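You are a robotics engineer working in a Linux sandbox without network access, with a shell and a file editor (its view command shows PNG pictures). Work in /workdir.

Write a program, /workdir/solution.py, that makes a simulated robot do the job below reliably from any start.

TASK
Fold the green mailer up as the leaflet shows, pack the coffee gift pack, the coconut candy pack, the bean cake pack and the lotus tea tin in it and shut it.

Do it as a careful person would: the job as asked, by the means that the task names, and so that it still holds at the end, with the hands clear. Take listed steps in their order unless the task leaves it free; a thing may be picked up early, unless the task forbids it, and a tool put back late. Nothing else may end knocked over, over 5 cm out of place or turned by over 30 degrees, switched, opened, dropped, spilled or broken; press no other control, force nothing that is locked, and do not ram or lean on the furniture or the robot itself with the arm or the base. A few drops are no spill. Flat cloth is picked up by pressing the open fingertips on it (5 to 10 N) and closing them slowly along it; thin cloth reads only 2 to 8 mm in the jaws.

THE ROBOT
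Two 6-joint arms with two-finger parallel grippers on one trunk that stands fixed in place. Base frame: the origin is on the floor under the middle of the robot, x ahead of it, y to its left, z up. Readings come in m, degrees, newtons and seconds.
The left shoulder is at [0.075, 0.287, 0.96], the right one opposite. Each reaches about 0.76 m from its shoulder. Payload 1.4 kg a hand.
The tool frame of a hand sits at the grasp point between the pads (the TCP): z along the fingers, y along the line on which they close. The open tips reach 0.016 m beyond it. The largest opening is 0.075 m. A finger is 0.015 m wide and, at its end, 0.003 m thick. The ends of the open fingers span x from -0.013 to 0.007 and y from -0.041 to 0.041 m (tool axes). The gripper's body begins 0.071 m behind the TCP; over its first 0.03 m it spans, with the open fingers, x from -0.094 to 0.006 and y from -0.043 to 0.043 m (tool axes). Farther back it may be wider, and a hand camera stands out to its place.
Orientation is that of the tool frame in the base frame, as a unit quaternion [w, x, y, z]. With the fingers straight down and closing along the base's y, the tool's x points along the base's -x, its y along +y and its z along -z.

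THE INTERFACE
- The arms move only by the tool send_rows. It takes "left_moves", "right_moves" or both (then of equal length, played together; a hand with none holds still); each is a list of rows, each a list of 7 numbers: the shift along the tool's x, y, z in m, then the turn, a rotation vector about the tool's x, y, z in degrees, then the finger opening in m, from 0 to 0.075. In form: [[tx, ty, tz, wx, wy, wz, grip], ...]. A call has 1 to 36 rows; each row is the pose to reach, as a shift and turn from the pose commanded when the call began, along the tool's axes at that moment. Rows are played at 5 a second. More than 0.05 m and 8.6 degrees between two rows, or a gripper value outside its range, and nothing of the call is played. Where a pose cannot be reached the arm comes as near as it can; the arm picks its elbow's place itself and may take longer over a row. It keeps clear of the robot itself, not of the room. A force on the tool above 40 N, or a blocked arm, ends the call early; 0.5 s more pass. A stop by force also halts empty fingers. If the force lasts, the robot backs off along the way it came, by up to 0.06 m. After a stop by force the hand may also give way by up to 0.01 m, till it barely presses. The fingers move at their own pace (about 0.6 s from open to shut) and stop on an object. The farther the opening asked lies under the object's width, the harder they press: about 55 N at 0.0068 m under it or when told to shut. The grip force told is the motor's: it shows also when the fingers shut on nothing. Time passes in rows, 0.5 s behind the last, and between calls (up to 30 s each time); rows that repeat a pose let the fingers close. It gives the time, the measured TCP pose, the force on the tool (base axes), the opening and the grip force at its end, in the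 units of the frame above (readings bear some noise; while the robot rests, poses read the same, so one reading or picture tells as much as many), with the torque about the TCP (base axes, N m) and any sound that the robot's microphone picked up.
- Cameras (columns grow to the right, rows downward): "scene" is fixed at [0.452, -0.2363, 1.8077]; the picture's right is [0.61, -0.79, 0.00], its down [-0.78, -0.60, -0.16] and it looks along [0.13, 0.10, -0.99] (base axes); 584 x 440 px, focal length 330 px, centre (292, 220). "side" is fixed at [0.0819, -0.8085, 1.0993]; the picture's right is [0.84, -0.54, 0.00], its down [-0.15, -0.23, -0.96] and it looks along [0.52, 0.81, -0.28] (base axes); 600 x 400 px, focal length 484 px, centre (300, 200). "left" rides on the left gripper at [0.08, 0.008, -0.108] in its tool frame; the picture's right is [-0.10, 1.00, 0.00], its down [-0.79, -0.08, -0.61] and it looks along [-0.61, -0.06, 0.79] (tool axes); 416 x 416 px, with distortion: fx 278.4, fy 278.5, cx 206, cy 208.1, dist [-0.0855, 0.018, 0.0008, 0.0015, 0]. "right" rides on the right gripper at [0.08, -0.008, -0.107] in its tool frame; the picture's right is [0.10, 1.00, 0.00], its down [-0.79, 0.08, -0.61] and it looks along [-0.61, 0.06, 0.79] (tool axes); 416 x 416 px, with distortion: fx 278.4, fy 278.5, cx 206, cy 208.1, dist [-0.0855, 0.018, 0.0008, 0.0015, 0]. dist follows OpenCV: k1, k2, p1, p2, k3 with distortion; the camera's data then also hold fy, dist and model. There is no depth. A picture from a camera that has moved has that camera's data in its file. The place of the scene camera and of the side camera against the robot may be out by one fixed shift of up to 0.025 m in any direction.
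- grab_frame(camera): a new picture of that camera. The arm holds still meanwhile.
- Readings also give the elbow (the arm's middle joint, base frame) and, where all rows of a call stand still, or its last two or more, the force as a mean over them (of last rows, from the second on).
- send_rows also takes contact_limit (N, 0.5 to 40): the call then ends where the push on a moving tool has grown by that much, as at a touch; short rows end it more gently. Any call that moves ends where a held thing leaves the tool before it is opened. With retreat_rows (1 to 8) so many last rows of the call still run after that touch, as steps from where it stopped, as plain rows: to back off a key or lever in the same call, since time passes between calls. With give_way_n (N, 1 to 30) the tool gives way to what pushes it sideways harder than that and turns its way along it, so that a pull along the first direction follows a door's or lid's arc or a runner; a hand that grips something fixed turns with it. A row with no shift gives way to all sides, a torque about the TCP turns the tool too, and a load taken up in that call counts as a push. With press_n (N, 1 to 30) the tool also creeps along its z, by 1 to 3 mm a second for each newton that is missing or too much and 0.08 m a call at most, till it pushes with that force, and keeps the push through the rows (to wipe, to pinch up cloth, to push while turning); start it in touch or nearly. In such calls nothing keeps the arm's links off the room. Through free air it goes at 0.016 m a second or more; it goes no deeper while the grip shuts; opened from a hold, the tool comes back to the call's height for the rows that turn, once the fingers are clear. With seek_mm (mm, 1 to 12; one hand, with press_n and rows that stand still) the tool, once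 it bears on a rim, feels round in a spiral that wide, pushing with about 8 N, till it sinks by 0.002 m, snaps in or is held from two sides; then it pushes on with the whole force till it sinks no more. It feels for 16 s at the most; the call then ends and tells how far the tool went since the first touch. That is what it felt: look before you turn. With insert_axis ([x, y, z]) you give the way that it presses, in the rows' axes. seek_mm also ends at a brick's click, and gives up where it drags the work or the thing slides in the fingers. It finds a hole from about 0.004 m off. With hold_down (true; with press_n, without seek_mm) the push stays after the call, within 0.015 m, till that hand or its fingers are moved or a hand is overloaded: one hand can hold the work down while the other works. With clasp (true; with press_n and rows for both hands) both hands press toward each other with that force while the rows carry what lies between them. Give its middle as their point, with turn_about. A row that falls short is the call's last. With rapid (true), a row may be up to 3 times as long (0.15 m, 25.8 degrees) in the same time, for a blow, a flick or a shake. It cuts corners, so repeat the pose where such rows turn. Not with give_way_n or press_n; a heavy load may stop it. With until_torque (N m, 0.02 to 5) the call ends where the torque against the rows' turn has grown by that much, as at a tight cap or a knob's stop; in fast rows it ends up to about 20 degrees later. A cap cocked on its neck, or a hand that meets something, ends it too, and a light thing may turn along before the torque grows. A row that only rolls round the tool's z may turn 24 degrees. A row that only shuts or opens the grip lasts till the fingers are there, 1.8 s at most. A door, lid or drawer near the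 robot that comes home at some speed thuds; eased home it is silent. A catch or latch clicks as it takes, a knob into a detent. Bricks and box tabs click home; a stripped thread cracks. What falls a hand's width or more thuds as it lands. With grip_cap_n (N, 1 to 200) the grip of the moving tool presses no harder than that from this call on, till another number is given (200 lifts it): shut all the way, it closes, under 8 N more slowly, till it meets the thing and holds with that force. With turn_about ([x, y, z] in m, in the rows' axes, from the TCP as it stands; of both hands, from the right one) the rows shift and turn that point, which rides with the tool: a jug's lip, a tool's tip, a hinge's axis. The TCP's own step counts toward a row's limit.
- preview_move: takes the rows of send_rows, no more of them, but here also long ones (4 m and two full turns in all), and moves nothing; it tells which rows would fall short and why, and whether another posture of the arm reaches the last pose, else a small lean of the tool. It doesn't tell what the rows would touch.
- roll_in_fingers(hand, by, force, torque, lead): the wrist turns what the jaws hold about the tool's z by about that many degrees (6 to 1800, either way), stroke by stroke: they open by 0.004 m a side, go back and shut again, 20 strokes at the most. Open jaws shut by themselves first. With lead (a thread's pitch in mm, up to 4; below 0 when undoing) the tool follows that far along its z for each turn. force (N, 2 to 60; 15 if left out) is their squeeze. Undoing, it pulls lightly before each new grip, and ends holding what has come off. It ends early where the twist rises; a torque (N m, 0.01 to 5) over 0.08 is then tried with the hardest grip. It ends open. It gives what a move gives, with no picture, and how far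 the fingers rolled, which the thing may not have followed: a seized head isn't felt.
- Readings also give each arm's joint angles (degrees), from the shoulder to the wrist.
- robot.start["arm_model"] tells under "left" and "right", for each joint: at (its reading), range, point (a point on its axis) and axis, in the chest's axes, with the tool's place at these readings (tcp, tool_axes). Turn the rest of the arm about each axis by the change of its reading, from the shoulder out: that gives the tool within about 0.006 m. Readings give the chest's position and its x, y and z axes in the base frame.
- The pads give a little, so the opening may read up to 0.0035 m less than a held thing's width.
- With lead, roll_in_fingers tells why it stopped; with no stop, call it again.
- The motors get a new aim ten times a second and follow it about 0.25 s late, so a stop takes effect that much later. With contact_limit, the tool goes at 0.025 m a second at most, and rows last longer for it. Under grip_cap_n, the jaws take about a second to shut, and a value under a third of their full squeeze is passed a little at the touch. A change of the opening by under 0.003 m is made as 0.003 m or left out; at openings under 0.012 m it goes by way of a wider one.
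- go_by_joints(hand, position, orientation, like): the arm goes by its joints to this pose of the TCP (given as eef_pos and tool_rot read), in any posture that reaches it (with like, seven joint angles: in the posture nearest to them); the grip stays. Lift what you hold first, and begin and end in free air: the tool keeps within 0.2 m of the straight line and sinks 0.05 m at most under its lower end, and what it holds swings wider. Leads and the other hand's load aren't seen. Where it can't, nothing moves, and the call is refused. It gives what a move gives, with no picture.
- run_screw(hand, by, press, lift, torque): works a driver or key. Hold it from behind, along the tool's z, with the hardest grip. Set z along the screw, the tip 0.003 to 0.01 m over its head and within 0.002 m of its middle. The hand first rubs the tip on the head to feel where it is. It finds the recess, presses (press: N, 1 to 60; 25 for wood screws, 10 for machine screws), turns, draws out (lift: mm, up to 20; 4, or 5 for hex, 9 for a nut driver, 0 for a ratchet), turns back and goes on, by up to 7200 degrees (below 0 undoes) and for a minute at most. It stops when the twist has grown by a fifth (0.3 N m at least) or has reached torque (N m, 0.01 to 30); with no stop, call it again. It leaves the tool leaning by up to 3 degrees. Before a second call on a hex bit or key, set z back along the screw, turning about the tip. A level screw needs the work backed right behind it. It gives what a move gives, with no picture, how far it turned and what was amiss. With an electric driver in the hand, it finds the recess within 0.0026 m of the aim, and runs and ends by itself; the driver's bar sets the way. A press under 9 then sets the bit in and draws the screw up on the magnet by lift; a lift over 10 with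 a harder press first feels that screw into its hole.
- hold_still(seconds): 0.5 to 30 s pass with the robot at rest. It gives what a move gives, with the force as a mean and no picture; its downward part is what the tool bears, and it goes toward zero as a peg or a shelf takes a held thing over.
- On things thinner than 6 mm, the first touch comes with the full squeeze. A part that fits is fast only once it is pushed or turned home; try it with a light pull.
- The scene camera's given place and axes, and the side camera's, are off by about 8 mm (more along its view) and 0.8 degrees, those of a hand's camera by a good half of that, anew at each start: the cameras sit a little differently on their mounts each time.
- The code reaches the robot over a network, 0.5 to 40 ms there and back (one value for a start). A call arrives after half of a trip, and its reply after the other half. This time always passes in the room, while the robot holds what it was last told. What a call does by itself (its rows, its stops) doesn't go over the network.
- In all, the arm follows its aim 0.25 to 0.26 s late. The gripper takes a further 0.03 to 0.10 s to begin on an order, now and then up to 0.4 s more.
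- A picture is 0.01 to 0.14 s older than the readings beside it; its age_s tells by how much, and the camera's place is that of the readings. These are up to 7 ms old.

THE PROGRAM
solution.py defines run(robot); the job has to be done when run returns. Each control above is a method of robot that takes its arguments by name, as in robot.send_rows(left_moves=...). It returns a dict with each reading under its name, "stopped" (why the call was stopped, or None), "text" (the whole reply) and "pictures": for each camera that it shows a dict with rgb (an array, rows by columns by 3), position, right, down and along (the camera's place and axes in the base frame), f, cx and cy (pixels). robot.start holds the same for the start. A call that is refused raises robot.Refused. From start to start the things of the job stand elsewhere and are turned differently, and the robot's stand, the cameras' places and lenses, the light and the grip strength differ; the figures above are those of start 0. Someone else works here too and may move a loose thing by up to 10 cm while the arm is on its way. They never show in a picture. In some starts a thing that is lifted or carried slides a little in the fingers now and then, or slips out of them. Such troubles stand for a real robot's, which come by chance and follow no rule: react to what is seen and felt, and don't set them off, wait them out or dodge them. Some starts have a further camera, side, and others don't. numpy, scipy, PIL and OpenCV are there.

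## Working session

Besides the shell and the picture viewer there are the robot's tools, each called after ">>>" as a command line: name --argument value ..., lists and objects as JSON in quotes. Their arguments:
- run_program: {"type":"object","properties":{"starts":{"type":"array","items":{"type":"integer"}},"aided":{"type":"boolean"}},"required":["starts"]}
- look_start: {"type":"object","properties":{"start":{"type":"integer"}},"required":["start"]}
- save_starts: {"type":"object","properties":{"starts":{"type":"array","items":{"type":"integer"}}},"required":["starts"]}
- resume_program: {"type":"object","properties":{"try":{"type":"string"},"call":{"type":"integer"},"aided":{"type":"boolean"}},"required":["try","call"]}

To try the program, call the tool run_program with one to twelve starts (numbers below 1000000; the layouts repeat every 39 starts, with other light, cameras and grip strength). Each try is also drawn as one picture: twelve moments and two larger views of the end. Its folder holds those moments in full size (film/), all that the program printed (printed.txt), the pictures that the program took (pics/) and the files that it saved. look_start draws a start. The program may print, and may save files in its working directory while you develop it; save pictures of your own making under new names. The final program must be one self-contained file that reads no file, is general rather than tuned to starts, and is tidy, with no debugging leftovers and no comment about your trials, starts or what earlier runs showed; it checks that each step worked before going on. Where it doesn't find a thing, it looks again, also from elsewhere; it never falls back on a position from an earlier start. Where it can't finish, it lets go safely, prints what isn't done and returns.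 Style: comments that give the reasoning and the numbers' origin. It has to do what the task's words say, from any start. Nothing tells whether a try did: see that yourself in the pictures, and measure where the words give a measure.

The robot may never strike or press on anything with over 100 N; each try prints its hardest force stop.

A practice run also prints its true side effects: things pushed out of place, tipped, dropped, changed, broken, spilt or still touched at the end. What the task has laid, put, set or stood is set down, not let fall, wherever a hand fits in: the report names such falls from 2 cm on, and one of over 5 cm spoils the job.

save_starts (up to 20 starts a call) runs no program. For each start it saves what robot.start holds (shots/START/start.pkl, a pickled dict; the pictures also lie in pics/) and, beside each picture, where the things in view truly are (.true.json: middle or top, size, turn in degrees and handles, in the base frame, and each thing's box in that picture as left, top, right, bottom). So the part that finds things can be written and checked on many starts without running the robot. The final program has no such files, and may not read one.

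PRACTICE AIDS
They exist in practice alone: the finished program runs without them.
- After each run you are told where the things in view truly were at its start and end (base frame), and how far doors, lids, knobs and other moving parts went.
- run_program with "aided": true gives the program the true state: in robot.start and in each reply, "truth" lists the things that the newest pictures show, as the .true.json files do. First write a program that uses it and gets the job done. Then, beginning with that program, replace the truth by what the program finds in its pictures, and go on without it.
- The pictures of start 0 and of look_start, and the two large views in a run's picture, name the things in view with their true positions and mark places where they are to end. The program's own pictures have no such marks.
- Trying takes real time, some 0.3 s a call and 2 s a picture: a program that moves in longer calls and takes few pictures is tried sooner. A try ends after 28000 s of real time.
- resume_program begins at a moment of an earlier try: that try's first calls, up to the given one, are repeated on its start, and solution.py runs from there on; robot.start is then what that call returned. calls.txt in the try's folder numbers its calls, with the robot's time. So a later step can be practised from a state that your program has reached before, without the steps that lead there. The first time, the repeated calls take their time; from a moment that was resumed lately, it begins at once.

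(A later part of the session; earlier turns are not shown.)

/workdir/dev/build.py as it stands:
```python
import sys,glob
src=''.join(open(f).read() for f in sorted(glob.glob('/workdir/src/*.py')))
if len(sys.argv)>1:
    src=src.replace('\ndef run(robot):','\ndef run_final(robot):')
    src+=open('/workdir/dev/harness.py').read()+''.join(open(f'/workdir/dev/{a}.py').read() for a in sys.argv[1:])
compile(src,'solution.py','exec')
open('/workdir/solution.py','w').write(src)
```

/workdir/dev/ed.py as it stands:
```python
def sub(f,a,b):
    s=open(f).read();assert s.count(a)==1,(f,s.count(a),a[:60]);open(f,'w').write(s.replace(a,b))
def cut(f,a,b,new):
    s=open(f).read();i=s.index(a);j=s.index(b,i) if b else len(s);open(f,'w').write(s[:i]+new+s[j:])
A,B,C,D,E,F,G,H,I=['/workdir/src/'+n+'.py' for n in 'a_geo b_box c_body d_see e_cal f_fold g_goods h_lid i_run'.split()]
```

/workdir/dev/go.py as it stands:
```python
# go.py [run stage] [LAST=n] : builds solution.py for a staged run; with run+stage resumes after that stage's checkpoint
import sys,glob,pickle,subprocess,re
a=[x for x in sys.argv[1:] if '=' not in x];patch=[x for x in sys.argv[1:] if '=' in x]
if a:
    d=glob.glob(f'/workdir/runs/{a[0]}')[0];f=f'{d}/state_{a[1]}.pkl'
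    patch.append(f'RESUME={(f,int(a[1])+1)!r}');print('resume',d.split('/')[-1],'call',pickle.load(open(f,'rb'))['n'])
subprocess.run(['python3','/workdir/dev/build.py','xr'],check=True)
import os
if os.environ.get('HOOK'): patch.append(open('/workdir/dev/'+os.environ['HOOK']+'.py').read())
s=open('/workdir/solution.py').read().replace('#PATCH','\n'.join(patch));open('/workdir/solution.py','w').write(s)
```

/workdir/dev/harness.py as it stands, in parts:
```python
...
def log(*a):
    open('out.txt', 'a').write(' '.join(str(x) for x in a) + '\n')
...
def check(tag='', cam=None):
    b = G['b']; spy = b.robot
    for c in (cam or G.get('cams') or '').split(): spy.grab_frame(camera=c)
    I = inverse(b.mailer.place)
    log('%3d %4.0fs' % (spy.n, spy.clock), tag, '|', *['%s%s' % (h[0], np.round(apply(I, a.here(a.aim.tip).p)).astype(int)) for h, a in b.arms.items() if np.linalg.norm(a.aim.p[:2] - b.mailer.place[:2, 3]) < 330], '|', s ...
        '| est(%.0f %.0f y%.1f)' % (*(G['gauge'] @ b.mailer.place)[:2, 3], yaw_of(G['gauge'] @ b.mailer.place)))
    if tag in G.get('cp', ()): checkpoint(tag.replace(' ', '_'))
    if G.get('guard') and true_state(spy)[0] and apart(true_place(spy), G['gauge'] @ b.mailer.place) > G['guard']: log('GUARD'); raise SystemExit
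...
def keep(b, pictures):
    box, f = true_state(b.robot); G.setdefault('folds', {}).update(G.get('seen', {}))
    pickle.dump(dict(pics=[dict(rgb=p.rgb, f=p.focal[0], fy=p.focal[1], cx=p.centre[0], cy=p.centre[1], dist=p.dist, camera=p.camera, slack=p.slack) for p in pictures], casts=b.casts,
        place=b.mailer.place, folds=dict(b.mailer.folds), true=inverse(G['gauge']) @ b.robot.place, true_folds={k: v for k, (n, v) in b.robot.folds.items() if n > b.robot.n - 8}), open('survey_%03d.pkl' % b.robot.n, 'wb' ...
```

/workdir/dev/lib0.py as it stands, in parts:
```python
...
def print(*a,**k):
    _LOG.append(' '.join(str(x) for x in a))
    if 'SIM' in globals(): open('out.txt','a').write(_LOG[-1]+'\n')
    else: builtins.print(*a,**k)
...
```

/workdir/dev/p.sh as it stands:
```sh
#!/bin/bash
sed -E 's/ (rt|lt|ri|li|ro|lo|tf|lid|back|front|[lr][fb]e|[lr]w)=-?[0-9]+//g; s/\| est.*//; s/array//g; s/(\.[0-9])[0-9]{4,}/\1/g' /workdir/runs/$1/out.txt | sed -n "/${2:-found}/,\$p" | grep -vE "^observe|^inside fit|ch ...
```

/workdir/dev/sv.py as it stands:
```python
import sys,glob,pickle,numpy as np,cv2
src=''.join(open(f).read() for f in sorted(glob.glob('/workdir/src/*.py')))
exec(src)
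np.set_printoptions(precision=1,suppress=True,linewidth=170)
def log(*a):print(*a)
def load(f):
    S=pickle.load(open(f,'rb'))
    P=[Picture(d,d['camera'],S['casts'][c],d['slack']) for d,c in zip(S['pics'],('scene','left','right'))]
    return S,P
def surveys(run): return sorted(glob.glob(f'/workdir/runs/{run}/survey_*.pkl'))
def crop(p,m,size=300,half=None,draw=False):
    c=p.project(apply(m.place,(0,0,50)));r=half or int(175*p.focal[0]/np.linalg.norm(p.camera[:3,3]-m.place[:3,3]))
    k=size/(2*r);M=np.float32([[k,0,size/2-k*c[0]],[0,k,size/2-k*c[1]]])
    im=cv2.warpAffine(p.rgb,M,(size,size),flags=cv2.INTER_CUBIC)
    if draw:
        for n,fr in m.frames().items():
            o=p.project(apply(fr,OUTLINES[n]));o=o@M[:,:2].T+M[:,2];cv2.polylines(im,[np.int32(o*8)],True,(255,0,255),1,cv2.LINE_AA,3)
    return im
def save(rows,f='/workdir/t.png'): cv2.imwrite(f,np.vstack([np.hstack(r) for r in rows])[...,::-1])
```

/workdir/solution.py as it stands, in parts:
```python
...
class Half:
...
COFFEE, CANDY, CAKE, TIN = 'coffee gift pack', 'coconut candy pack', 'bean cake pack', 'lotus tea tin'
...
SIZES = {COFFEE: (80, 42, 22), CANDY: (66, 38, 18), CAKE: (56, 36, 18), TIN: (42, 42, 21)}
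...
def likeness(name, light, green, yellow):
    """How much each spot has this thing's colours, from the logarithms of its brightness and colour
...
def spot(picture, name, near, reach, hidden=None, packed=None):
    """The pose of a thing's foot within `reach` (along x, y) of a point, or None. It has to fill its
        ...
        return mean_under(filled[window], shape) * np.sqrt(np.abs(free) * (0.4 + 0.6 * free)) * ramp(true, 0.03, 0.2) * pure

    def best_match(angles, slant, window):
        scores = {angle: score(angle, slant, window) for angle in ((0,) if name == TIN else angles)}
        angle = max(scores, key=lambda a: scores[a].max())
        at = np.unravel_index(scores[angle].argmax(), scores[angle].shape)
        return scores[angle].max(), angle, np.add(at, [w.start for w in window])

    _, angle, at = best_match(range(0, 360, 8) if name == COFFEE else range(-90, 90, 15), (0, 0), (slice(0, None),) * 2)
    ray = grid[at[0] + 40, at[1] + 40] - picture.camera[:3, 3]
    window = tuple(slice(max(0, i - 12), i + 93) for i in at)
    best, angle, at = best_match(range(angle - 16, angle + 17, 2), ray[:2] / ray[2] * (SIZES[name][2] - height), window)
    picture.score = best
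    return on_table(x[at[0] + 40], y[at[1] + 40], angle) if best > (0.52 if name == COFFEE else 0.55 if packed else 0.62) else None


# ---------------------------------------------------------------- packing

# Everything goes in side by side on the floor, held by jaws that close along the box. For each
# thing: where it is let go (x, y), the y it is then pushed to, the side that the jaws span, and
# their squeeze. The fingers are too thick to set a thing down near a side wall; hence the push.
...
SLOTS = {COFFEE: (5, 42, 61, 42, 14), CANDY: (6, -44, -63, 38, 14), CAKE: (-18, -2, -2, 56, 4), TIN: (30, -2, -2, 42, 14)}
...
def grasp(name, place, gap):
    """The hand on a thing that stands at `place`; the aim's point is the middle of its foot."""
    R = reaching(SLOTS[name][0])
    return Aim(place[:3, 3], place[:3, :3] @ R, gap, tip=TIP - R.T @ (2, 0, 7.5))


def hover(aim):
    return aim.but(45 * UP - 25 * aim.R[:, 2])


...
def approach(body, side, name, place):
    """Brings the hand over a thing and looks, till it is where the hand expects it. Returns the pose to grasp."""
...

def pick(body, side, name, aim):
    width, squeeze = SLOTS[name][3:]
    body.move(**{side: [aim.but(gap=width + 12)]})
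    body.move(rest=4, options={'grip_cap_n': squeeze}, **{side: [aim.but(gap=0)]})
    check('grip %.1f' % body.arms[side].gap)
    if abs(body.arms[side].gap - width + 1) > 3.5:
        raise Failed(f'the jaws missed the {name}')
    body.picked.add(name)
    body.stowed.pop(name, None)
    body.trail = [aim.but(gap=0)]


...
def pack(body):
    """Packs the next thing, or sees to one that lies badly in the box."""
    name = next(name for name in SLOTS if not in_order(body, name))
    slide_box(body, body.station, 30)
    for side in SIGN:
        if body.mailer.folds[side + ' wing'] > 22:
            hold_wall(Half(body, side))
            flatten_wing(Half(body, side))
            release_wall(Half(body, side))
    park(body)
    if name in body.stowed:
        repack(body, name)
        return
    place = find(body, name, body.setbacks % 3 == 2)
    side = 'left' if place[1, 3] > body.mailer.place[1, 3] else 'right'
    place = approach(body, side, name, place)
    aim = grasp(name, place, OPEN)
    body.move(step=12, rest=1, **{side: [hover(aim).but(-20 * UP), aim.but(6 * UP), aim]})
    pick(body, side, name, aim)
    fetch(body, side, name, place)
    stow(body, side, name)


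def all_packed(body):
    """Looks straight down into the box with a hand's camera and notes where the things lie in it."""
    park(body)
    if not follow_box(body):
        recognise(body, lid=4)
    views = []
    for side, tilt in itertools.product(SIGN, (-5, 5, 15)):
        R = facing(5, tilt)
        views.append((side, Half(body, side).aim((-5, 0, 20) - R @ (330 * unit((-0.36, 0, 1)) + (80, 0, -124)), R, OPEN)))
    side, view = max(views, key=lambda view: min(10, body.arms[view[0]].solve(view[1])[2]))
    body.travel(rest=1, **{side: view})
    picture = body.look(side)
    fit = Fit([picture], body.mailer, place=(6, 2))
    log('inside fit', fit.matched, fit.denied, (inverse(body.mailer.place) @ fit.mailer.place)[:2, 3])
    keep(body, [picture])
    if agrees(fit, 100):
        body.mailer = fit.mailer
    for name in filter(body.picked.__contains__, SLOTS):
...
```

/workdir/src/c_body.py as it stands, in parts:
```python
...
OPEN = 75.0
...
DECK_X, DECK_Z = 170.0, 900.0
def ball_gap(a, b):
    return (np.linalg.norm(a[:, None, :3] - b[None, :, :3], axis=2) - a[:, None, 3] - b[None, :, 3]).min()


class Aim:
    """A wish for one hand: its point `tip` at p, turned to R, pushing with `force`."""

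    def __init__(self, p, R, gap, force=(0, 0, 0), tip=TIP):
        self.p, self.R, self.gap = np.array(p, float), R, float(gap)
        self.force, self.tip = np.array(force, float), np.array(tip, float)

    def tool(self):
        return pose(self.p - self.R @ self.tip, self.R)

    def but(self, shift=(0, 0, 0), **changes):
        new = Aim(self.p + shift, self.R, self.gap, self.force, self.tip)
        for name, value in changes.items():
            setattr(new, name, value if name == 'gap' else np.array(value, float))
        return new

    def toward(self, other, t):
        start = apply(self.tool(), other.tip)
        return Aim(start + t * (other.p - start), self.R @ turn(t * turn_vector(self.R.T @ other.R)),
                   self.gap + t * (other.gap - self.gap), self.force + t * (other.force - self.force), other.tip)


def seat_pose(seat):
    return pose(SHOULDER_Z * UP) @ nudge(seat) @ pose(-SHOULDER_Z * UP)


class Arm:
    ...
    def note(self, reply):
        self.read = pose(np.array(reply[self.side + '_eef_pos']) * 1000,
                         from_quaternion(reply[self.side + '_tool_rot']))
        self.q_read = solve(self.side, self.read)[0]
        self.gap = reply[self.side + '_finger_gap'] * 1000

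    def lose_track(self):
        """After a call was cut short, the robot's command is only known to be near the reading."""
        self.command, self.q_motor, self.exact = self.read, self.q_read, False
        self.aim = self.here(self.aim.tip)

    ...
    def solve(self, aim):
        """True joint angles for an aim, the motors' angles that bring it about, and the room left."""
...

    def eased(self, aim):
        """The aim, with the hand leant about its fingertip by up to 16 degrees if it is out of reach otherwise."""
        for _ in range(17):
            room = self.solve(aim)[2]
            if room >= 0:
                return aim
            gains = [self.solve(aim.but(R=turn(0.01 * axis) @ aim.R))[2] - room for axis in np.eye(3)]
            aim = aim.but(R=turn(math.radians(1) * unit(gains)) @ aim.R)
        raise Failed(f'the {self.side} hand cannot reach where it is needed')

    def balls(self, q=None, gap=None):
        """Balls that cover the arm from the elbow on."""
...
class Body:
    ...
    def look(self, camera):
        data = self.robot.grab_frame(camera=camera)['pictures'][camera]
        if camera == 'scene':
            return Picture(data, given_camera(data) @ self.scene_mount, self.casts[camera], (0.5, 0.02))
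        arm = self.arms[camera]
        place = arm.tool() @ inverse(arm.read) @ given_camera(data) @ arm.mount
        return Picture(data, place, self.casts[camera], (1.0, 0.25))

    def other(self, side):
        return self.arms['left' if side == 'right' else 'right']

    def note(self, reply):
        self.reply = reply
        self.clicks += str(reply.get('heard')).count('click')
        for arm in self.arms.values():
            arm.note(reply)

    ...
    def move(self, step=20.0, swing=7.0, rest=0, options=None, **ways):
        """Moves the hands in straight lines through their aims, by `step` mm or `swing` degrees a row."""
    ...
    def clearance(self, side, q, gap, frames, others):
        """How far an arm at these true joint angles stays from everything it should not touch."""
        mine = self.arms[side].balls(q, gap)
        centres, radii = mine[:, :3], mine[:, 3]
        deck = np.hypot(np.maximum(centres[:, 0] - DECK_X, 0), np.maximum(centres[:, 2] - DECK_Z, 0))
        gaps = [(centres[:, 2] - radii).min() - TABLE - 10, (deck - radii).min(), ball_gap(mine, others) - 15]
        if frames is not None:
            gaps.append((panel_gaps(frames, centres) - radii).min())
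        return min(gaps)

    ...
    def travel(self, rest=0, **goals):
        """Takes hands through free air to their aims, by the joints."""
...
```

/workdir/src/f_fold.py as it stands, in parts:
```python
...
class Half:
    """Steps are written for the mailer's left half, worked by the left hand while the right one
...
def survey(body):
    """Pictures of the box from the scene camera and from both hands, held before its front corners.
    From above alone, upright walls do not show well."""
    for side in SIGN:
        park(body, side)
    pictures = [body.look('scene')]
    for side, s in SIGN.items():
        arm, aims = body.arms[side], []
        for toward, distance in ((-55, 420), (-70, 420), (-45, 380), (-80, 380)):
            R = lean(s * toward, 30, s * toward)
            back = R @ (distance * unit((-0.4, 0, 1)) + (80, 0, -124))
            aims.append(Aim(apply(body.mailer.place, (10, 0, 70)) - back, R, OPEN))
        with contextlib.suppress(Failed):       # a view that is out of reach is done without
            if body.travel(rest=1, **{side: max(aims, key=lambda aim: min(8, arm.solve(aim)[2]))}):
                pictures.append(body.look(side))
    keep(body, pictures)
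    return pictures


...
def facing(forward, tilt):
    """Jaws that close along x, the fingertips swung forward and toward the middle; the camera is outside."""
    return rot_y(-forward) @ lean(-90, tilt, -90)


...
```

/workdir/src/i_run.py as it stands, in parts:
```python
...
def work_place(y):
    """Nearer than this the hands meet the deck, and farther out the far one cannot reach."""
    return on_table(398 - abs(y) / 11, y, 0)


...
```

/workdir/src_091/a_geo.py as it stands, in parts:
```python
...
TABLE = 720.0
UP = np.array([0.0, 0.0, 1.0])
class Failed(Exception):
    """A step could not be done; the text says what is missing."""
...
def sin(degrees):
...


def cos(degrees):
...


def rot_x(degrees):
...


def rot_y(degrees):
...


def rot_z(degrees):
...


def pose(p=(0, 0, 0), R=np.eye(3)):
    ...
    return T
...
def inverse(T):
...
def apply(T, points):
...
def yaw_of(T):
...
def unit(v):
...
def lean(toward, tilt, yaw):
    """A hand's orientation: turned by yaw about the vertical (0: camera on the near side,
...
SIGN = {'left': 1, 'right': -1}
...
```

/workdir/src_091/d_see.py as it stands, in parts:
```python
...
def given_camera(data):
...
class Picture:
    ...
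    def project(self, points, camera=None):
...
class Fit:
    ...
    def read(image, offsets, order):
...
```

```bash
cd /workdir; python3 - <<'E'
exec(open('/workdir/dev/ed.py').read())
sub(C,'''class Aim:''','''def deck_gap(balls):
    return (np.hypot(np.maximum(balls[:, 0] - DECK_X, 0), np.maximum(balls[:, 2] - DECK_Z, 0)) - balls[:, 3]).min()


class Aim:''')
sub(C,'''        deck = np.hypot(np.maximum(centres[:, 0] - DECK_X, 0), np.maximum(centres[:, 2] - DECK_Z, 0))
        gaps = [(centres[:, 2] - radii).min() - TABLE - 10, (deck - radii).min(), ball_gap(mine, others) - 15]
''','''        gaps = [(centres[:, 2] - radii).min() - TABLE - 10, deck_gap(mine), ball_gap(mine, others) - 15]
''')
sub(C,'''def seat_pose(seat):''','''def viewing(point, R, distance):
    """The hand whose camera sees this point in the upper half of its picture, which is free of the fingers."""
    return Aim(point - R @ (distance * unit((-0.38, 0, 1)) + (80, 0, -124)), R, OPEN)


def seat_pose(seat):''')
sub(C,'''    def eased(self, aim):''','''    def easiest(self, aims):
        """The first of these aims that is well within reach, or else the one nearest to that."""
        return max(aims, key=lambda aim: min(10, self.solve(aim)[2]))

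    def eased(self, aim):''')
cut(F,'''        arm, aims = body.arms[side], []
        for toward, distance in''','''                pictures.append(body.look(side))''','''        views = [viewing(apply(body.mailer.place, (10, 0, 70)), lean(s * toward, 30, s * toward), distance)
                 for toward, distance in ((-55, 420), (-70, 420), (-45, 380), (-80, 380))]
        with contextlib.suppress(Failed):       # a view that is out of reach is done without
            if body.travel(rest=1, **{side: body.arms[side].easiest(views)}):
''')
cut(G,'''    views = []
    for side, tilt in itertools''','''    side, view = max(views''','''    views = [(side, viewing(apply(body.mailer.place, (-5, 0, 20)), Half(body, side).aim(UP, facing(5, tilt)).R, 330))
             for side, tilt in itertools.product(SIGN, (-5, 5, 15))]
''')
sub(G,'''

# ---------------------------------------------------------------- packing
''','''

def tin_pose(pictures, near):
    """The pose of the tin's middle, z toward its label, in which its shape covers most of its pink."""
    ring = np.array([(cos(a), sin(a), 0) for a in range(0, 360, 20)])
    radius, half = np.divide(SIZES[TIN][1:], 2)
    rims, label = np.vstack([radius * ring - half * UP, radius * ring + half * UP]), 16 * ring + half * UP
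    pinks = [likeness(TIN, None, *(image - np.median(image[picture.evidence < 0]) for image in (picture.green, picture.yellow)))
             for picture in pictures]

    def match(place):
        total = 0
        for picture, pink in zip(pictures, pinks):
            drawn = np.zeros(pink.shape, np.uint8)
            cv2.fillConvexPoly(drawn, cv2.convexHull(np.int32(picture.project(apply(place, rims)))), 1)
            if apply(inverse(place), picture.camera[:3, 3])[2] > half:
                cv2.fillConvexPoly(drawn, np.int32(picture.project(apply(place, label))), 0)
            total += (cv2.mean(pink, drawn)[0] - 0.4) * cv2.countNonZero(drawn)
        return total

    rests = [(half, np.eye(3)), (half, rot_x(180))] + [(radius, rot_z(a) @ rot_y(90)) for a in range(0, 360, 10)]
    shifts = list(itertools.product(range(-35, 36, 5), repeat=2))
    return max((pose((*(near + shift), TABLE + z), R) for z, R in rests for shift in shifts), key=match)


# ---------------------------------------------------------------- packing
''')
sub(G,'''def pick(body, side, name, aim):''','''def shove(body, side, name, place):
    """Pushes a thing farther onto the table that lies too near the robot for the hand to take it."""
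    length, width, height = SIZES[name]
    depth = width / 2 if name == TIN else min(length / 2 / (abs(place[0, 0]) + 1e-6), width / 2 / (abs(place[0, 1]) + 1e-6))
    spot_behind = place[:3, 3] + (-depth - 20, 0, height - 9)
    behind = body.arms[side].easiest([Aim(spot_behind, lean(180, 32, yaw), 0) for yaw in (-90, 90)])
    body.travel(**{side: behind.but((15, 0, 50))})
    body.move(step=7, **{side: [behind.but(20 * UP), behind, behind.but((65, 0, 0))]})
    check('shoved')
    body.move(**{side: [behind.but((55, 0, 10)), behind.but((60, 0, 70))]})


def lay_flat(body, side, near):
    """A tin that has slipped out may stand on its rim. It is then taken by its faces, leant over
    beside the box with its label up, and let go. False if it lies flat already."""
    arm, s, pictures = body.arms[side], SIGN[side], []
    for toward in (0, -90 * s):
        body.travel(rest=1, **{side: arm.easiest([viewing(near, lean(toward, tilt, toward), 280) for tilt in (5, -10, 20)])})
        pictures.append(body.look(side))
    tin = tin_pose(pictures, near[:2])
    keep(body, pictures)
    log('tin', tin[:3, 3], tin[:3, 2])
    if abs(tin[2, 2]) > 0.5:
        return False
    # The label will be on the finger that lies toward `finger` times the tool's y.
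    heading, tip = math.degrees(math.atan2(tin[1, 2], tin[0, 2])), (0, 0, 12)
    frames, others = np.array(list(body.mailer.frames().values())), body.other(side).balls()

    def room(aim):
        q, _, reach = arm.solve(aim.but(12 * UP))
        return min(reach, body.clearance(side, q, aim.gap, frames, others) + 12)

    grip, finger = max(((Aim(tin[:3, 3], lean(heading - 90 * finger, tilt, heading - 90 * finger), 55, tip=tip), finger)
                        for finger in (1, -1) for tilt in (10, -15, 30)), key=lambda choice: room(choice[0]))
    body.travel(**{side: grip.but(70 * UP)})
    body.move(step=10, rest=1, **{side: [grip]})
    body.move(rest=4, options={'grip_cap_n': 14}, **{side: [grip.but(gap=0)]})
    check('faces %.1f' % arm.gap)
    if abs(arm.gap - SIZES[TIN][2]) > 4:
        raise Failed(f'the jaws missed the {TIN}')
    # Past 27 degrees it tips over; at 50 its middle is as high as when it stands.
    lifted, lane = grip.but(18 * UP, gap=0), body.mailer.place[1, 3] + s * 240
    leant = grip.but(p=(400, lane, TABLE + 22), R=lean(0, 50, -90 * finger))
    body.move(**{side: [lifted, lifted.but((0, lane - lifted.p[1], 0)), lifted.but(p=leant.p + 18 * UP, R=lean(0, 20, 0)),
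                        leant.but(18 * UP, gap=0)]})
    body.move(step=5, rest=1, **{side: [leant.but(gap=0)]})
    body.move(rest=2, options={'grip_cap_n': 200}, **{side: [leant.but(gap=31)]})
    body.move(step=6, **{side: [leant.but(-40 * leant.R[:, 2], gap=31)]})
    check('toppled')
    return True


def pick(body, side, name, aim):''')
sub(G,'''    place = approach(body, side, name, place)
    aim = grasp(name, place, OPEN)
''','''    if name == TIN and name in body.picked and lay_flat(body, side, place[:3, 3]):
        return
    place = approach(body, side, name, place)
    aim, arm = grasp(name, place, OPEN), body.arms[side]
    if min(deck_gap(arm.balls(arm.solve(one)[0], OPEN)) for one in (aim, hover(aim))) < 0:
        shove(body, side, name, place)
        return
''')
E
cat > dev/late.py <<'E'
def hook(b):
    b.picked = set(PICKED); b.station = b.station or work_place(b.mailer.place[1, 3])
    for arm in b.arms.values(): arm.note(b.robot.start); arm.lose_track()
    all_packed(b)
E
sed -n '/^def dump_state/,/^def checkpoint/p' dev/harness.py | cut -c1-250; grep -nE "^(39[0-9]|40[0-3]) " runs/092_start35/calls.txt | tr '\n' ';'; grep -E "^(27[0-9]|28[0-9]) " runs/092_start30/calls.txt | tr '\n' ';'; HOOK=late python3 dev/go.py 092_start35 3 LAST=4 "PICKED=list(SLOTS)"
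```

```text
def dump_state(b):
    return dict(arms={h: {k: (v.__dict__ if k == 'aim' else v) for k, v in a.__dict__.items()} for h, a in b.arms.items()}, place=b.mailer.place, folds=b.mailer.folds,
                rest={k: v for k, v in b.__dict__.items() if k not in ('robot', 'arms', 'mailer', 'reply', 'trail')}, gauge=G.get('gauge'), n=b.robot.n, extra=G.get('extra'))
def load_state(b, S, cal_only=False):
    for h, a in b.arms.items():
        for k, v in S['arms'][h].items():
            if k == 'aim': v = Aim(**v)
            if not cal_only or k in ('seat', 'offsets', 'mount'): setattr(a, k, v)
        if cal_only: a.aim = a.here()
    b.mailer = Mailer(S['place'], S['folds']); b.__dict__.update({k: v for k, v in S['rest'].items() if not cal_only or k in ('scene_mount', 'casts')}); G['gauge'] = S['gauge']; G['extra'] = S.get('extra')
    if not cal_only: b.robot.n = S['n']
def checkpoint(name):
390:390 653.6 s send_rows;391:391 654.3 s send_rows;392:392 655.6 s send_rows;393:393 656.8 s send_rows;394:394 657.5 s send_rows;395:395 658.2 s go_by_joints;396:396 661.1 s send_rows;397:397 661.9 s go_by_joints;398:398 662.6 s send_rows;399:399 662.6 s grab_frame;400:400 668.8 s send_rows;401:401 668.9 s grab_frame;402:402 669.5 s grab_frame;403:403 675.2 s send_rows;270 450.0 s send_rows;271 450.0 s grab_frame;272 450.9 s send_rows;273 452.0 s send_rows;274 453.2 s send_rows;275 458.6 s send_rows;276 462.9 s send_rows;277 462.9 s grab_frame;278 466.9 s send_rows;279 466.9 s grab_frame;280 470.8 s send_rows;281 470.8 s grab_frame;282 471.1 s grab_frame;283 474.8 s send_rows;284 474.9 s grab_frame;285 478.8 s send_rows;286 478.8 s grab_frame;287 479.9 s send_rows;288 481.4 s send_rows;289 482.1 s go_by_joints;resume 092_start35 call 284
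```

```bash
cd /workdir; cat > dev/late.py <<'E'
def hook(b):
    b.picked = set(PICKED); b.station = b.station or work_place(b.mailer.place[1, 3])
    b.stowed = {n: pose((SLOTS[n][0], SLOTS[n][2], 0), rot_z(90 * (n == CAKE))) for n in PICKED[:-1]}
    for arm in b.arms.values(): arm.note(b.robot.start); arm.lose_track()
    all_packed(b)
E
HOOK=late python3 dev/go.py 092_start35 3 LAST=4 "PICKED=list(SLOTS)"
```

```text
resume 092_start35 call 284
```

>>> resume_program --try "092_start35" --call 398 --aided true

```text
start 35: the program ran to its end; ended at 663 s after 0 calls; force stops 0; side effects: none; picture: runs/093_start35/film.png
truly, at the start (base frame, m): green mailer middle [0.366, 0.021, 0.721], turned -103.0 degrees; coffee gift pack middle [0.331, 0.301, 0.731], turned -93.0 degrees; green mailer inside top [0.37, 0.02, 0.723], turned -103.0 degrees; coconut candy pack middle [0.343, -0.335, 0.729], turned -86.0 degrees; bean cake pack middle [0.447, 0.288, 0.729], turned -93.0 degrees; lotus tea tin middle [0.463, -0.368, 0.73], turned -4.0 degrees; green mailer left front ear middle [0.311, 0.161, 0.721], turned to -0.0 degrees (shut 90.0, open 0.0); green mailer left wall top middle [0.402, 0.181, 0.721], turned to 0.0 degrees (shut 90.0, open 0.0); green mailer left outer wall middle [0.395, 0.15, 0.721], turned to -0.0 degrees (shut 90.0, open 0.0); green mailer left inner wall middle [0.409, 0.212, 0.721], turned to 0.0 degrees (shut 90.0, open 0.0); green mailer left back ear middle [0.475, 0.124, 0.721], turned to 0.0 degrees (shut 90.0, open 0.0); green mailer right wall top middle [0.33, -0.14, 0.721], turned to 0.0 degrees (shut 90.0, open 0.0); green mailer right outer wall middle [0.337, -0.109, 0.721], turned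 to -0.0 degrees (shut 90.0, open 0.0); green mailer right inner wall middle [0.323, -0.171, 0.721], turned to 0.0 degrees (shut 90.0, open 0.0); green mailer front wall middle [0.283, 0.039, 0.721], turned to 0.0 degrees (shut 90.0, open 0.0); green mailer right front ear middle [0.256, -0.083, 0.721], turned to -0.0 degrees (shut 90.0, open 0.0)
truly, at the end (base frame, m): green mailer middle [0.394, -0.026, 0.721], turned -89.0 degrees; coffee gift pack middle [0.399, 0.031, 0.734], turned 176.0 degrees; green mailer inside top [0.398, -0.026, 0.723], turned -89.0 degrees; coconut candy pack middle [0.402, -0.088, 0.732], turned 5.0 degrees; bean cake pack middle [0.374, -0.027, 0.732], turned -89.0 degrees; lotus tea tin middle [0.4, -0.199, 0.741], turned 56.0 degrees; table chilli sauce bottle flip cap middle [0.27, -0.75, 0.907], turned to -0.0 degrees (shut 0.0, open 150.0); table chilli sauce bottle middle [0.27, -0.75, 0.821], turned -160.0 degrees; green mailer right lid wing middle [0.453, -0.138, 0.835], turned to 6.3 degrees (shut 90.0, open 0.0); green mailer right wall top middle [0.396, -0.127, 0.78], turned to 81.6 degrees (shut 90.0, open 0.0); green mailer right front ear middle [0.364, -0.127, 0.749], turned to 89.5 degrees (shut 90.0, open 0.0); green mailer right outer wall middle [0.396, -0.13, 0.751], turned to 89.6 degrees (shut 90.0, open 0.0); green mailer right inner wall middle [0.396, -0.123, 0.752], turned to 97.6 degrees (shut 90.0, open 0.0); green mailer right back ear middle [0.428, -0.126, 0.749], turned to 89.5 degrees (shut 90.0, open 0.0)
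truly, parts that move: green mailer left front ear turns from 90 (shut) to 0 (open) degrees: -0 at the start, -11.2 to 168.6 on the way, 89.5 at the end; green mailer left wall top turns from 90 (shut) to 0 (open) degrees: 0 at the start, 0 to 98.3 on the way, 82 at the end; green mailer left outer wall turns from 90 (shut) to 0 (open) degrees: -0 at the start, -0 to 90.5 on the way, 89.6 at the end; green mailer left inner wall turns from 90 (shut) to 0 (open) degrees: 0 at the start, 0 to 112.1 on the way, 97.2 at the end; green mailer left back ear turns from 90 (shut) to 0 (open) degrees: 0 at the start, -20.6 to 163.6 on the way, 89.5 at the end; green mailer right wall top turns from 90 (shut) to 0 (open) degrees: 0 at the start, 0 to 97 on the way, 81.6 at the end; green mailer right outer wall turns from 90 (shut) to 0 (open) degrees: -0 at the start, -0 to 90.6 on the way, 89.6 at the end; green mailer right inner wall turns from 90 (shut) to 0 (open) degrees: 0 at the start, 0 to 113.4 on the way, 97.6 at the end
```

```bash
cd /workdir; tail -12 runs/093_start35/out.txt | cut -c1-200; sed -n 1,62p dev/harness.py | cut -c1-210
```

```text
  File "solution.py", line 2330, in run
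    try: experiment(spy)
         ~~~~~~~~~~^^^^^
  File "solution.py", line 2394, in experiment
    if 'hook' in globals(): hook(b)
                            ~~~~^^^
  File "solution.py", line 2385, in hook
    b.picked = set(PICKED); b.station = b.station or work_place(b.mailer.place[1, 3])
                                        ^^^^^^^^^^^^^^^^^^^^^^^^^^^^^^^^^^^^^^^^^^^^^
ValueError: The truth value of an array with more than one element is ambiguous. Use a.any() or a.all()

end: calls 284 pics 0 clock 662.6 real 0

# ======== dev harness ========
import pickle, time, builtins, os, traceback, copy
np.set_printoptions(precision=1, suppress=True, linewidth=170)
def log(*a):
    open('out.txt', 'a').write(' '.join(str(x) for x in a) + '\n')
SHORT = {'front wall': 'front', 'back wall': 'back', 'lid': 'lid'}
for _s in SIGN:
    for _a, _b in (('front ear', 'front ear'), ('back ear', 'back ear'), ('outer wall', 'outer'), ('wall top', 'top'), ('inner wall', 'inner'), ('lid wing', 'wing')):
        SHORT[f'{_s} {_a}'] = f'{_s} {_b}'
class Spy:
    """records every call"""
    def __init__(s, robot):
        s.r = robot; s.start = robot.start; s.Refused = robot.Refused; s.n = 0; s.truth = robot.start.get('truth'); s.rec = []; s.t0 = time.time(); s.clock = robot.start['clock']; s.npic = 0; s.folds = {}; s.pl
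    def __getattr__(s, name):
        f = getattr(s.r, name)
        def call(**kw):
            r = f(**kw); s.n += 1
            if r.get('truth'):
                s.truth = r['truth']; box, folds = true_state(s); s.folds.update({k: (s.n, v) for k, v in folds.items()})
                if box: s.place = true_place(s)
            s.clock = r.get('clock', s.clock)
            if name == 'grab_frame': s.npic += 1
            for k, v in r.items():
                if 'out of reach' in k or 'sound' in k or 'hear' in k or (k == 'stopped' and v): log('   !!', s.n, k[:30], str(v)[:200])
            return r
        return call
def true_state(spy):
    out = {}; box = None
    for t in spy.truth or []:
        n = t['name']
        if n == 'green mailer': box = t
        elif 'now' in t: out[SHORT.get(n[13:], n[13:])] = t['now']
    return box, out
def true_place(spy):
    box, _ = true_state(spy)
    return on_table(box['centre'][0] * 1e3, box['centre'][1] * 1e3, box['yaw'] + 90)
def state(spy):
    box, f = true_state(spy)
    s = ' '.join('%s=%.0f' % (''.join(w[0] for w in k.split()) if ' ' in k else k, v) for k, v in f.items() if abs(v) > 0.7)
    if G.get('show goods') and box:
        I = inverse(true_place(spy))
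        for t in spy.truth:
            if t['name'] in SIZES:
                p = apply(I, np.array(t['centre']) * 1e3)
                if abs(p[1]) < 130: s += ' %s(%.0f %.0f %.0f y%.0f t%.0f)' % (t['name'][:4], *p, (t['yaw'] - box['yaw']) % 180 - 90, t['tilt'])
    if box: s += ' box(%.0f %.0f %.0f y%.0f t%.0f)' % (box['centre'][0] * 1e3, box['centre'][1] * 1e3, box['centre'][2] * 1e3 - 721, (box['yaw'] + 270) % 360 - 180, box['tilt'])
    return s
def variant(tag):
    for i in range(99):
        try: os.makedirs(f'/tmp/lock_{tag}_{i}'); return i
        except FileExistsError: pass
def run(robot):
    spy = Spy(robot)
    try: experiment(spy)
    except SystemExit: pass
    except Exception: log(traceback.format_exc()[-900:])
    log('end: calls', spy.n, 'pics', spy.npic, 'clock', spy.clock, 'real %.0f' % (time.time() - spy.t0))
G = {}
def check(tag='', cam=None):
    b = G['b']; spy = b.robot
    for c in (cam or G.get('cams') or '').split(): spy.grab_frame(camera=c)
```

```bash
cd /workdir; sed -i 's/; b.station = b.station or work_place(b.mailer.place\[1, 3\])//' dev/late.py; HOOK=late python3 dev/go.py 092_start35 3 LAST=4 "PICKED=list(SLOTS)"
```

```text
resume 092_start35 call 284
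```

>>> resume_program --try "092_start35" --call 398 --aided true

```text
start 35: the program ran to its end; ended at 773 s after 55 calls; force stops 0; side effects: none; picture: runs/094_start35/film.png
truly, at the start (base frame, m): green mailer middle [0.366, 0.021, 0.721], turned -103.0 degrees; coffee gift pack middle [0.331, 0.301, 0.731], turned -93.0 degrees; green mailer inside top [0.37, 0.02, 0.723], turned -103.0 degrees; coconut candy pack middle [0.343, -0.335, 0.729], turned -86.0 degrees; bean cake pack middle [0.447, 0.288, 0.729], turned -93.0 degrees; lotus tea tin middle [0.463, -0.368, 0.73], turned -4.0 degrees; green mailer left front ear middle [0.311, 0.161, 0.721], turned to -0.0 degrees (shut 90.0, open 0.0); green mailer left wall top middle [0.402, 0.181, 0.721], turned to 0.0 degrees (shut 90.0, open 0.0); green mailer left outer wall middle [0.395, 0.15, 0.721], turned to -0.0 degrees (shut 90.0, open 0.0); green mailer left inner wall middle [0.409, 0.212, 0.721], turned to 0.0 degrees (shut 90.0, open 0.0); green mailer left back ear middle [0.475, 0.124, 0.721], turned to 0.0 degrees (shut 90.0, open 0.0); green mailer right wall top middle [0.33, -0.14, 0.721], turned to 0.0 degrees (shut 90.0, open 0.0); green mailer right outer wall middle [0.337, -0.109, 0.721], turned to -0.0 degrees (shut 90.0, open 0.0); green mailer right inner wall middle [0.323, -0.171, 0.721], turned to 0.0 degrees (shut 90.0, open 0.0); green mailer front wall middle [0.283, 0.039, 0.721], turned to 0.0 degrees (shut 90.0, open 0.0); green mailer right front ear middle [0.256, -0.083, 0.721], turned to -0.0 degrees (shut 90.0, open 0.0)
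truly, at the end (base frame, m): green mailer middle [0.394, -0.026, 0.721], turned -89.0 degrees; coffee gift pack middle [0.399, 0.031, 0.734], turned 176.0 degrees; green mailer inside top [0.398, -0.026, 0.723], turned -89.0 degrees; coconut candy pack middle [0.402, -0.088, 0.732], turned 5.0 degrees; bean cake pack middle [0.374, -0.027, 0.732], turned -89.0 degrees; lotus tea tin middle [0.417, -0.031, 0.733], turned 11.0 degrees; green mailer tuck flap middle [0.456, -0.025, 0.915], turned to -1.0 degrees (shut 90.0, open 0.0); green mailer lid middle [0.453, -0.025, 0.834], turned to -1.0 degrees (shut 90.0, open 0.0); green mailer left lid wing middle [0.451, 0.088, 0.835], turned to -2.0 degrees (shut 90.0, open 0.0); green mailer left wall top middle [0.392, 0.074, 0.78], turned to 82.0 degrees (shut 90.0, open 0.0); green mailer left inner wall middle [0.392, 0.07, 0.752], turned to 97.2 degrees (shut 90.0, open 0.0); green mailer left outer wall middle [0.392, 0.077, 0.751], turned to 89.6 degrees (shut 90.0, open 0.0); green mailer front wall middle [0.337, -0.028, 0.75], turned to 89.3 degrees (shut 90.0, open 0.0); green mailer back wall middle [0.451, -0.025, 0.751], turned to 89.3 degrees (shut 90.0, open 0.0); green mailer right lid wing middle [0.453, -0.138, 0.835], turned to 6.3 degrees (shut 90.0, open 0.0); green mailer right wall top middle [0.396, -0.127, 0.78], turned to 81.6 degrees (shut 90.0, open 0.0)
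truly, parts that move: green mailer left front ear turns from 90 (shut) to 0 (open) degrees: -0 at the start, -0 to 89.5 on the way, 89.5 at the end; green mailer left wall top turns from 90 (shut) to 0 (open) degrees: 0 at the start, 0 to 82 on the way, 82 at the end; green mailer left outer wall turns from 90 (shut) to 0 (open) degrees: -0 at the start, -0 to 89.6 on the way, 89.6 at the end; green mailer left inner wall turns from 90 (shut) to 0 (open) degrees: 0 at the start, 0 to 97.2 on the way, 97.2 at the end; green mailer left back ear turns from 90 (shut) to 0 (open) degrees: 0 at the start, 0 to 89.5 on the way, 89.5 at the end; green mailer right wall top turns from 90 (shut) to 0 (open) degrees: 0 at the start, 0 to 81.6 on the way, 81.6 at the end; green mailer right outer wall turns from 90 (shut) to 0 (open) degrees: -0 at the start, -0 to 89.6 on the way, 89.6 at the end; green mailer right inner wall turns from 90 (shut) to 0 (open) degrees: 0 at the start, 0 to 97.6 on the way, 97.6 at the end
```

```bash
cd /workdir; dev/p.sh 094_start35 'found' 50 170 | grep -v "inside [cb]" | sed -E 's/(coff|coco|bean)\([^)]*\) //g'
```

```text
found lotus tea tin [ 402. -208.] 0.0
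tin [ 402. -203.  741.] [ 0.9 -0.5  0. ]
301  695s faces 20.7 | r[   1 -168   19] | box(394 -26 0 y1 t0) 
307  710s toppled | r[ -30 -240   47] | box(394 -26 0 y1 t0) 
  inside lotus tea tin 0.00 None
312  722s packed | l[-22  52 199] | box(394 -26 0 y1 t0) 
found lotus tea tin [ 384. -270.] 0.0
tin [ 384.  -270.   730.5] [0. 0. 1.]
seen lotus tea tin [ 390. -272.] 0 [ 6. -2.] 0
324  748s grip 40.8 | r[  -8 -236   -1] | box(394 -26 0 y1 t0) 
330  758s set down | r[27 -3  2] | lotu(23 -5 14 y10 t0) box(394 -26 0 y1 t0) 
  inside lotus tea tin 0.70 (([20., -6.]), 0.0)
338  773s packed | l[-22  53 202] | lotu(23 -5 13 y10 t0) box(394 -26 0 y1 t0) 
339  773s == the four things packed | l[-22  53 202] | lotu(23 -5 13 y10 t0) box(394 -26 0 y1 t0) 
   est {'lid': -1, 'right wing': 6}
checkpoint 4 call 339
end: calls 339 pics 22 clock 772.7 real 104
```

```bash
cd /workdir; HOOK=late python3 dev/go.py 092_start30 3 "PICKED=[]"
```

```text
resume 092_start30 call 282
```

>>> resume_program --try "092_start30" --call 289 --aided true

```text
start 30: the program ran to its end; ended at 955 s after 274 calls; force stops 0; side effects: none; picture: runs/095_start30/film.png
truly, at the start (base frame, m): green mailer middle [0.322, 0.068, 0.721], turned -74.0 degrees; coffee gift pack middle [0.28, 0.34, 0.731], turned -86.0 degrees; green mailer inside top [0.326, 0.069, 0.723], turned -74.0 degrees; coconut candy pack middle [0.301, -0.31, 0.729], turned -105.0 degrees; bean cake pack middle [0.401, 0.324, 0.729], turned -66.0 degrees; lotus tea tin middle [0.387, -0.326, 0.73], turned -6.0 degrees; green mailer right outer wall middle [0.358, -0.059, 0.721], turned to -0.0 degrees (shut 90.0, open 0.0); green mailer right wall top middle [0.367, -0.09, 0.721], turned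 to 0.0 degrees (shut 90.0, open 0.0); green mailer right front ear middle [0.275, -0.075, 0.721], turned to -0.0 degrees (shut 90.0, open 0.0); green mailer right inner wall middle [0.376, -0.121, 0.721], turned to 0.0 degrees (shut 90.0, open 0.0); green mailer right back ear middle [0.437, -0.029, 0.721], turned to 0.0 degrees (shut 90.0, open 0.0); green mailer front wall middle [0.24, 0.045, 0.721], turned to 0.0 degrees (shut 90.0, open 0.0); green mailer back wall middle [0.404, 0.092, 0.721], turned to -0.0 degrees (shut 90.0, open 0.0); green mailer right lid wing middle [0.517, 0.006, 0.721], turned to 0.0 degrees (shut 90.0, open 0.0); green mailer left outer wall middle [0.286, 0.196, 0.721], turned to -0.0 degrees (shut 90.0, open 0.0); green mailer left wall top middle [0.277, 0.227, 0.721], turned to 0.0 degrees (shut 90.0, open 0.0)
truly, at the end (base frame, m): green mailer middle [0.385, -0.001, 0.721], turned -93.0 degrees; coffee gift pack middle [0.396, 0.058, 0.734], turned 176.0 degrees; green mailer inside top [0.389, -0.001, 0.723], turned -93.0 degrees; coconut candy pack middle [0.385, -0.065, 0.732], turned 179.0 degrees; bean cake pack middle [0.366, -0.002, 0.732], turned -91.0 degrees; lotus tea tin middle [0.406, -0.007, 0.733], turned 22.0 degrees; green mailer right wall top middle [0.379, -0.101, 0.78], turned to 85.0 degrees (shut 90.0, open 0.0); green mailer left wall top middle [0.39, 0.1, 0.78], turned to 81.4 degrees (shut 90.0, open 0.0); green mailer right front ear middle [0.347, -0.099, 0.75], turned to 89.5 degrees (shut 90.0, open 0.0); green mailer left front ear middle [0.358, 0.101, 0.75], turned to 89.5 degrees (shut 90.0, open 0.0); green mailer right lid wing middle [0.38, -0.093, 0.756], turned to 89.6 degrees (shut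 90.0, open 0.0); green mailer right outer wall middle [0.379, -0.104, 0.751], turned to 89.5 degrees (shut 90.0, open 0.0); green mailer right inner wall middle [0.379, -0.097, 0.752], turned to 94.2 degrees (shut 90.0, open 0.0); green mailer left lid wing middle [0.39, 0.09, 0.756], turned to 93.3 degrees (shut 90.0, open 0.0); green mailer left outer wall middle [0.39, 0.103, 0.751], turned to 89.6 degrees (shut 90.0, open 0.0); green mailer left inner wall middle [0.39, 0.096, 0.752], turned to 97.8 degrees (shut 90.0, open 0.0)
truly, parts that move: green mailer right outer wall turns from 90 (shut) to 0 (open) degrees: -0 at the start, -0 to 90.4 on the way, 89.5 at the end; green mailer right wall top turns from 90 (shut) to 0 (open) degrees: 0 at the start, 0 to 98.3 on the way, 85 at the end; green mailer right front ear turns from 90 (shut) to 0 (open) degrees: -0 at the start, -10.8 to 168.7 on the way, 89.5 at the end; green mailer right inner wall turns from 90 (shut) to 0 (open) degrees: 0 at the start, 0 to 119.4 on the way, 94.2 at the end; green mailer right back ear turns from 90 (shut) to 0 (open) degrees: 0 at the start, -20.4 to 164.1 on the way, 89.5 at the end; green mailer front wall turns from 90 (shut) to 0 (open) degrees: 0 at the start, 0 to 149.1 on the way, 89.2 at the end; green mailer back wall turns from 90 (shut) to 0 (open) degrees: -0 at the start, -0 to 145.4 on the way, 91.3 at the end; green mailer right lid wing turns from 90 (shut) to 0 (open) degrees: 0 at the start, -14.3 to 168.4 on the way, 89.6 at the end
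Setback: the bean cake pack is not where it was seen.
```

```bash
cd /workdir; dev/p.sh 095_start30 'found' 40 170 | grep -v "inside " | sed -E 's/(coff|coco|bean)\([^)]*\) //g'
```

```text
found coffee gift pack [198. 332.] -87.9
   !! 292 left hand out of reach, approa row 13 (row 13: the arm would meet the robot's body; short by 0.006 m and 3.0 degrees)
seen coffee gift pack [198. 332.] -88 [0. 0.] 0
   !! 296 left hand out of reach, approa row 30 (row 30: the arm would meet the robot's body; short by 0.005 m and 3.0 degrees)
298  518s shoved | | box(409 10 0 y-1 t0) 
305  532s packed | l[-21  18 208] | box(409 10 0 y-1 t0) 
found coffee gift pack [244. 334.] -90.0
seen coffee gift pack [246. 332.] -90 [ 2. -2.] 0
313  547s grip 44.5 | | box(409 10 0 y-1 t0) 
320  562s set down | l[ 3 43  2] | box(409 10 0 y-1 t0) 
325  568s pushed | l[ 9 34 12] | box(409 10 0 y-1 t0) 
332  581s packed | l[-21  20 203] | box(409 10 0 y-1 t0) 
found coconut candy pack [ 292. -308.] 73.0
seen coconut candy pack [ 296. -302.] 73 [4. 6.] 0
340  597s grip 37.7 | | box(409 10 0 y-1 t0) 
346  611s set down | r[  4 -47   1] | box(409 10 0 y-1 t0) 
351  617s pushed | r[ 12 -37  13] | box(409 10 0 y-1 t0) 
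358  630s packed | l[-19  20 206] | box(409 10 0 y-1 t0) 
found bean cake pack [392. 326.] -67.0
seen bean cake pack [378. 336.] 5 [-14.  10.] 72
seen bean cake pack [390. 324.] -70 [ 12. -12.] -75
seen bean cake pack [378. 338.] 7 [-12.  14.] 77
seen bean cake pack [390. 324.] -68 [ 12. -14.] -75
seen bean cake pack [378. 338.] 5 [-12.  14.] 73
SETBACK the bean cake pack is not where it was seen
382  672s packed | l[-21  17 208] | box(409 10 0 y-1 t0) 
found bean cake pack [392. 326.] -67.0
seen bean cake pack [390. 326.] -69 [-2.  0.] -2
390  687s grip 55.9 | l[-18 315   0] | box(409 10 0 y-1 t0) 
396  697s set down | l[-20  -2   3] | box(409 10 0 y-1 t0) 
404  712s packed | l[-22  21 210] | box(409 10 0 y-1 t0) 
found lotus tea tin [ 378. -324.] 0.0
```

```bash
cd /workdir; dev/p.sh 092_start25 'found bean' 24 170 | grep -E "found|seen|SETB"; ls runs/095_start30/pics | grep left.png | tr '\n' ' '; ls runs/092_start25/pics | grep left.png | tail -22 | tr '\n' ' '; grep -n "packed" runs/092_start25/out.txt | cut -c1-30
```

```text
found bean cake pack [456. 284.] -66.0
seen bean cake pack [454. 278.] -1 [-2. -6.] 65
seen bean cake pack [458. 278.] -67 [4. 0.] -66
seen bean cake pack [452. 288.] -1 [-6. 10.] 66
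seen bean cake pack [456. 284.] -67 [ 4. -4.] -66
seen bean cake pack [454. 278.] -1 [-2. -6.] 66
SETBACK the bean cake pack is not where it was seen
found bean cake pack [456. 284.] -66.0
seen bean cake pack [454. 278.] -1 [-2. -6.] 65
seen bean cake pack [456. 280.] -67 [2. 2.] -66
seen bean cake pack [450. 292.] -1 [-6. 12.] 66
seen bean cake pack [456. 284.] -69 [ 6. -8.] -68
seen bean cake pack [456. 278.] -1 [ 0. -6.] 68
SETBACK the bean cake pack is not where it was seen
found bean cake pack [450. 284.] 31.0
seen bean cake pack [458. 280.] -64 [ 8. -4.] 85
seen bean cake pack [458. 284.] -67 [0. 4.] -3
337_left.png 344_left.png 353_left.png 358_left.png 380_left.png 406_left.png 411_left.png 413_left.png 415_left.png 417_left.png 419_left.png 430_left.png 435_left.png 452_left.png 474_left.png 489_left.png 526_left.png 554_left.png 602_left.png 343_left.png 345_left.png 347_left.png 349_left.png 351_left.png 362_left.png 367_left.png 369_left.png 371_left.png 373_left.png 375_left.png 386_left.png 390_left.png 393_left.png 395_left.png 412_left.png 416_left.png 439_left.png 454_left.png 491_left.png 516_left.png 562_left.png 84:293  495s packed | l[-21  4
95:319  545s packed | l[-21  4
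107:343  585s packed | l[-21  
119:367  625s packed | l[-21  
131:393  675s packed | l[-23  
143:420  721s packed | l[-21  
144:421  721s == the four thin
```

```bash
cd /workdir; python3 - <<'E'
from PIL import Image
W=Image.new('RGB',(1248,416))
for i,f in enumerate(['095_start30/pics/411_left','095_start30/pics/413_left','092_start25/pics/343_left']): W.paste(Image.open(f'runs/{f}.png'),(416*i,0))
W.save('t.png')
E
```

```text
(no output)
```

View /workdir/t.png

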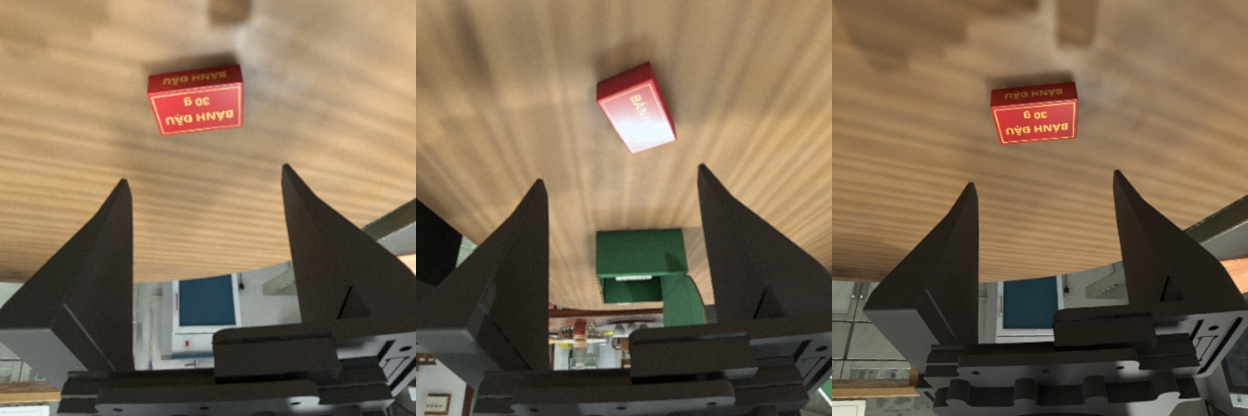

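```bash
cd /workdir; python3 - <<'E'
exec(open('/workdir/dev/ed.py').read())
cut(G,"    _, angle, at = best_match(range(0, 360, 8)","    picture.score = best",'''    angles = range(0, 360, 8) if name == COFFEE else range(-90, 90, 15)
    at = best_match(angles, (0, 0), (slice(0, None),) * 2)[2]
    ray = grid[at[0] + 40, at[1] + 40] - picture.camera[:3, 3]
    slant, window = ray[:2] / ray[2] * (SIZES[name][2] - height), tuple(slice(max(0, i - 12), i + 93) for i in at)
    angle = best_match(angles, slant, window)[1]
    best, angle, at = best_match(range(angle - 14, angle + 15, 2), slant, window)
''')
E
python3 - <<'E'
exec(open('/workdir/dev/sv.py').read())
import json
from PIL import Image
for r,f,near in (('095_start30','411',(392,326)),('095_start30','413',(392,326)),('092_start25','343',(456,284)),('092_start25','347',(456,284))):
    d=json.load(open(f'/workdir/runs/{r}/pics/{f}_left.json'));d['rgb']=np.array(Image.open(f'/workdir/runs/{r}/pics/{f}_left.png').convert('RGB'))
    c=pickle.load(open(glob.glob(f'/workdir/runs/{r}/state_*.pkl')[0],'rb'))['rest']['casts']['left']
    p=Picture(d,given_camera(d),c);T=spot(p,CAKE,near,(130,130));print(T[:2,3],yaw_of(T),p.score)
E
cat dev/s3.py | head -30 | cut -c1-200
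```

```text
[410. 320.] -62.0 0.8599662
[400. 336.] -64.0 0.97684425
[454. 292.] -67.0 0.90734917
[454. 294.] -69.0 0.90014327
exec(open('/workdir/dev/sv.py').read())
_s=open('/workdir/src/g_goods.py').read().replace("if best > (","if best > -9*(");exec(_s)
for run in sorted(glob.glob('/workdir/runs/084_*'))+['/workdir/runs/089_start36']:
  st={}
  for f in sorted(glob.glob(run+'/survey_*.pkl'))[:12 if '089' in run else 99]:
    S=pickle.load(open(f,'rb'))
    if len(S['pics'])!=1: continue
    d=S['pics'][0];side='left' if (inverse(S['place'])@d['camera'])[1,3]>0 else 'right'
    p=Picture(d,d['camera'],S['casts'][side],d['slack']);out=[]
    for n in SIZES:
        q=spot(p,n,S['place'][:2,3],(45,85),packed={k:S['place']@v for k,v in st.items() if k!=n});q=inverse(S['place'])@q
        if p.score>0.55: st[n]=q
        out.append('%s %.2f'%(n[:4],p.score)+('(%3.0f %3.0f %3.0f)'%(*q[:2,3],yaw_of(q)) if p.score>.3 else ''))
    print(f.split('runs/')[1][:11],f[-7:-4],*out)
```

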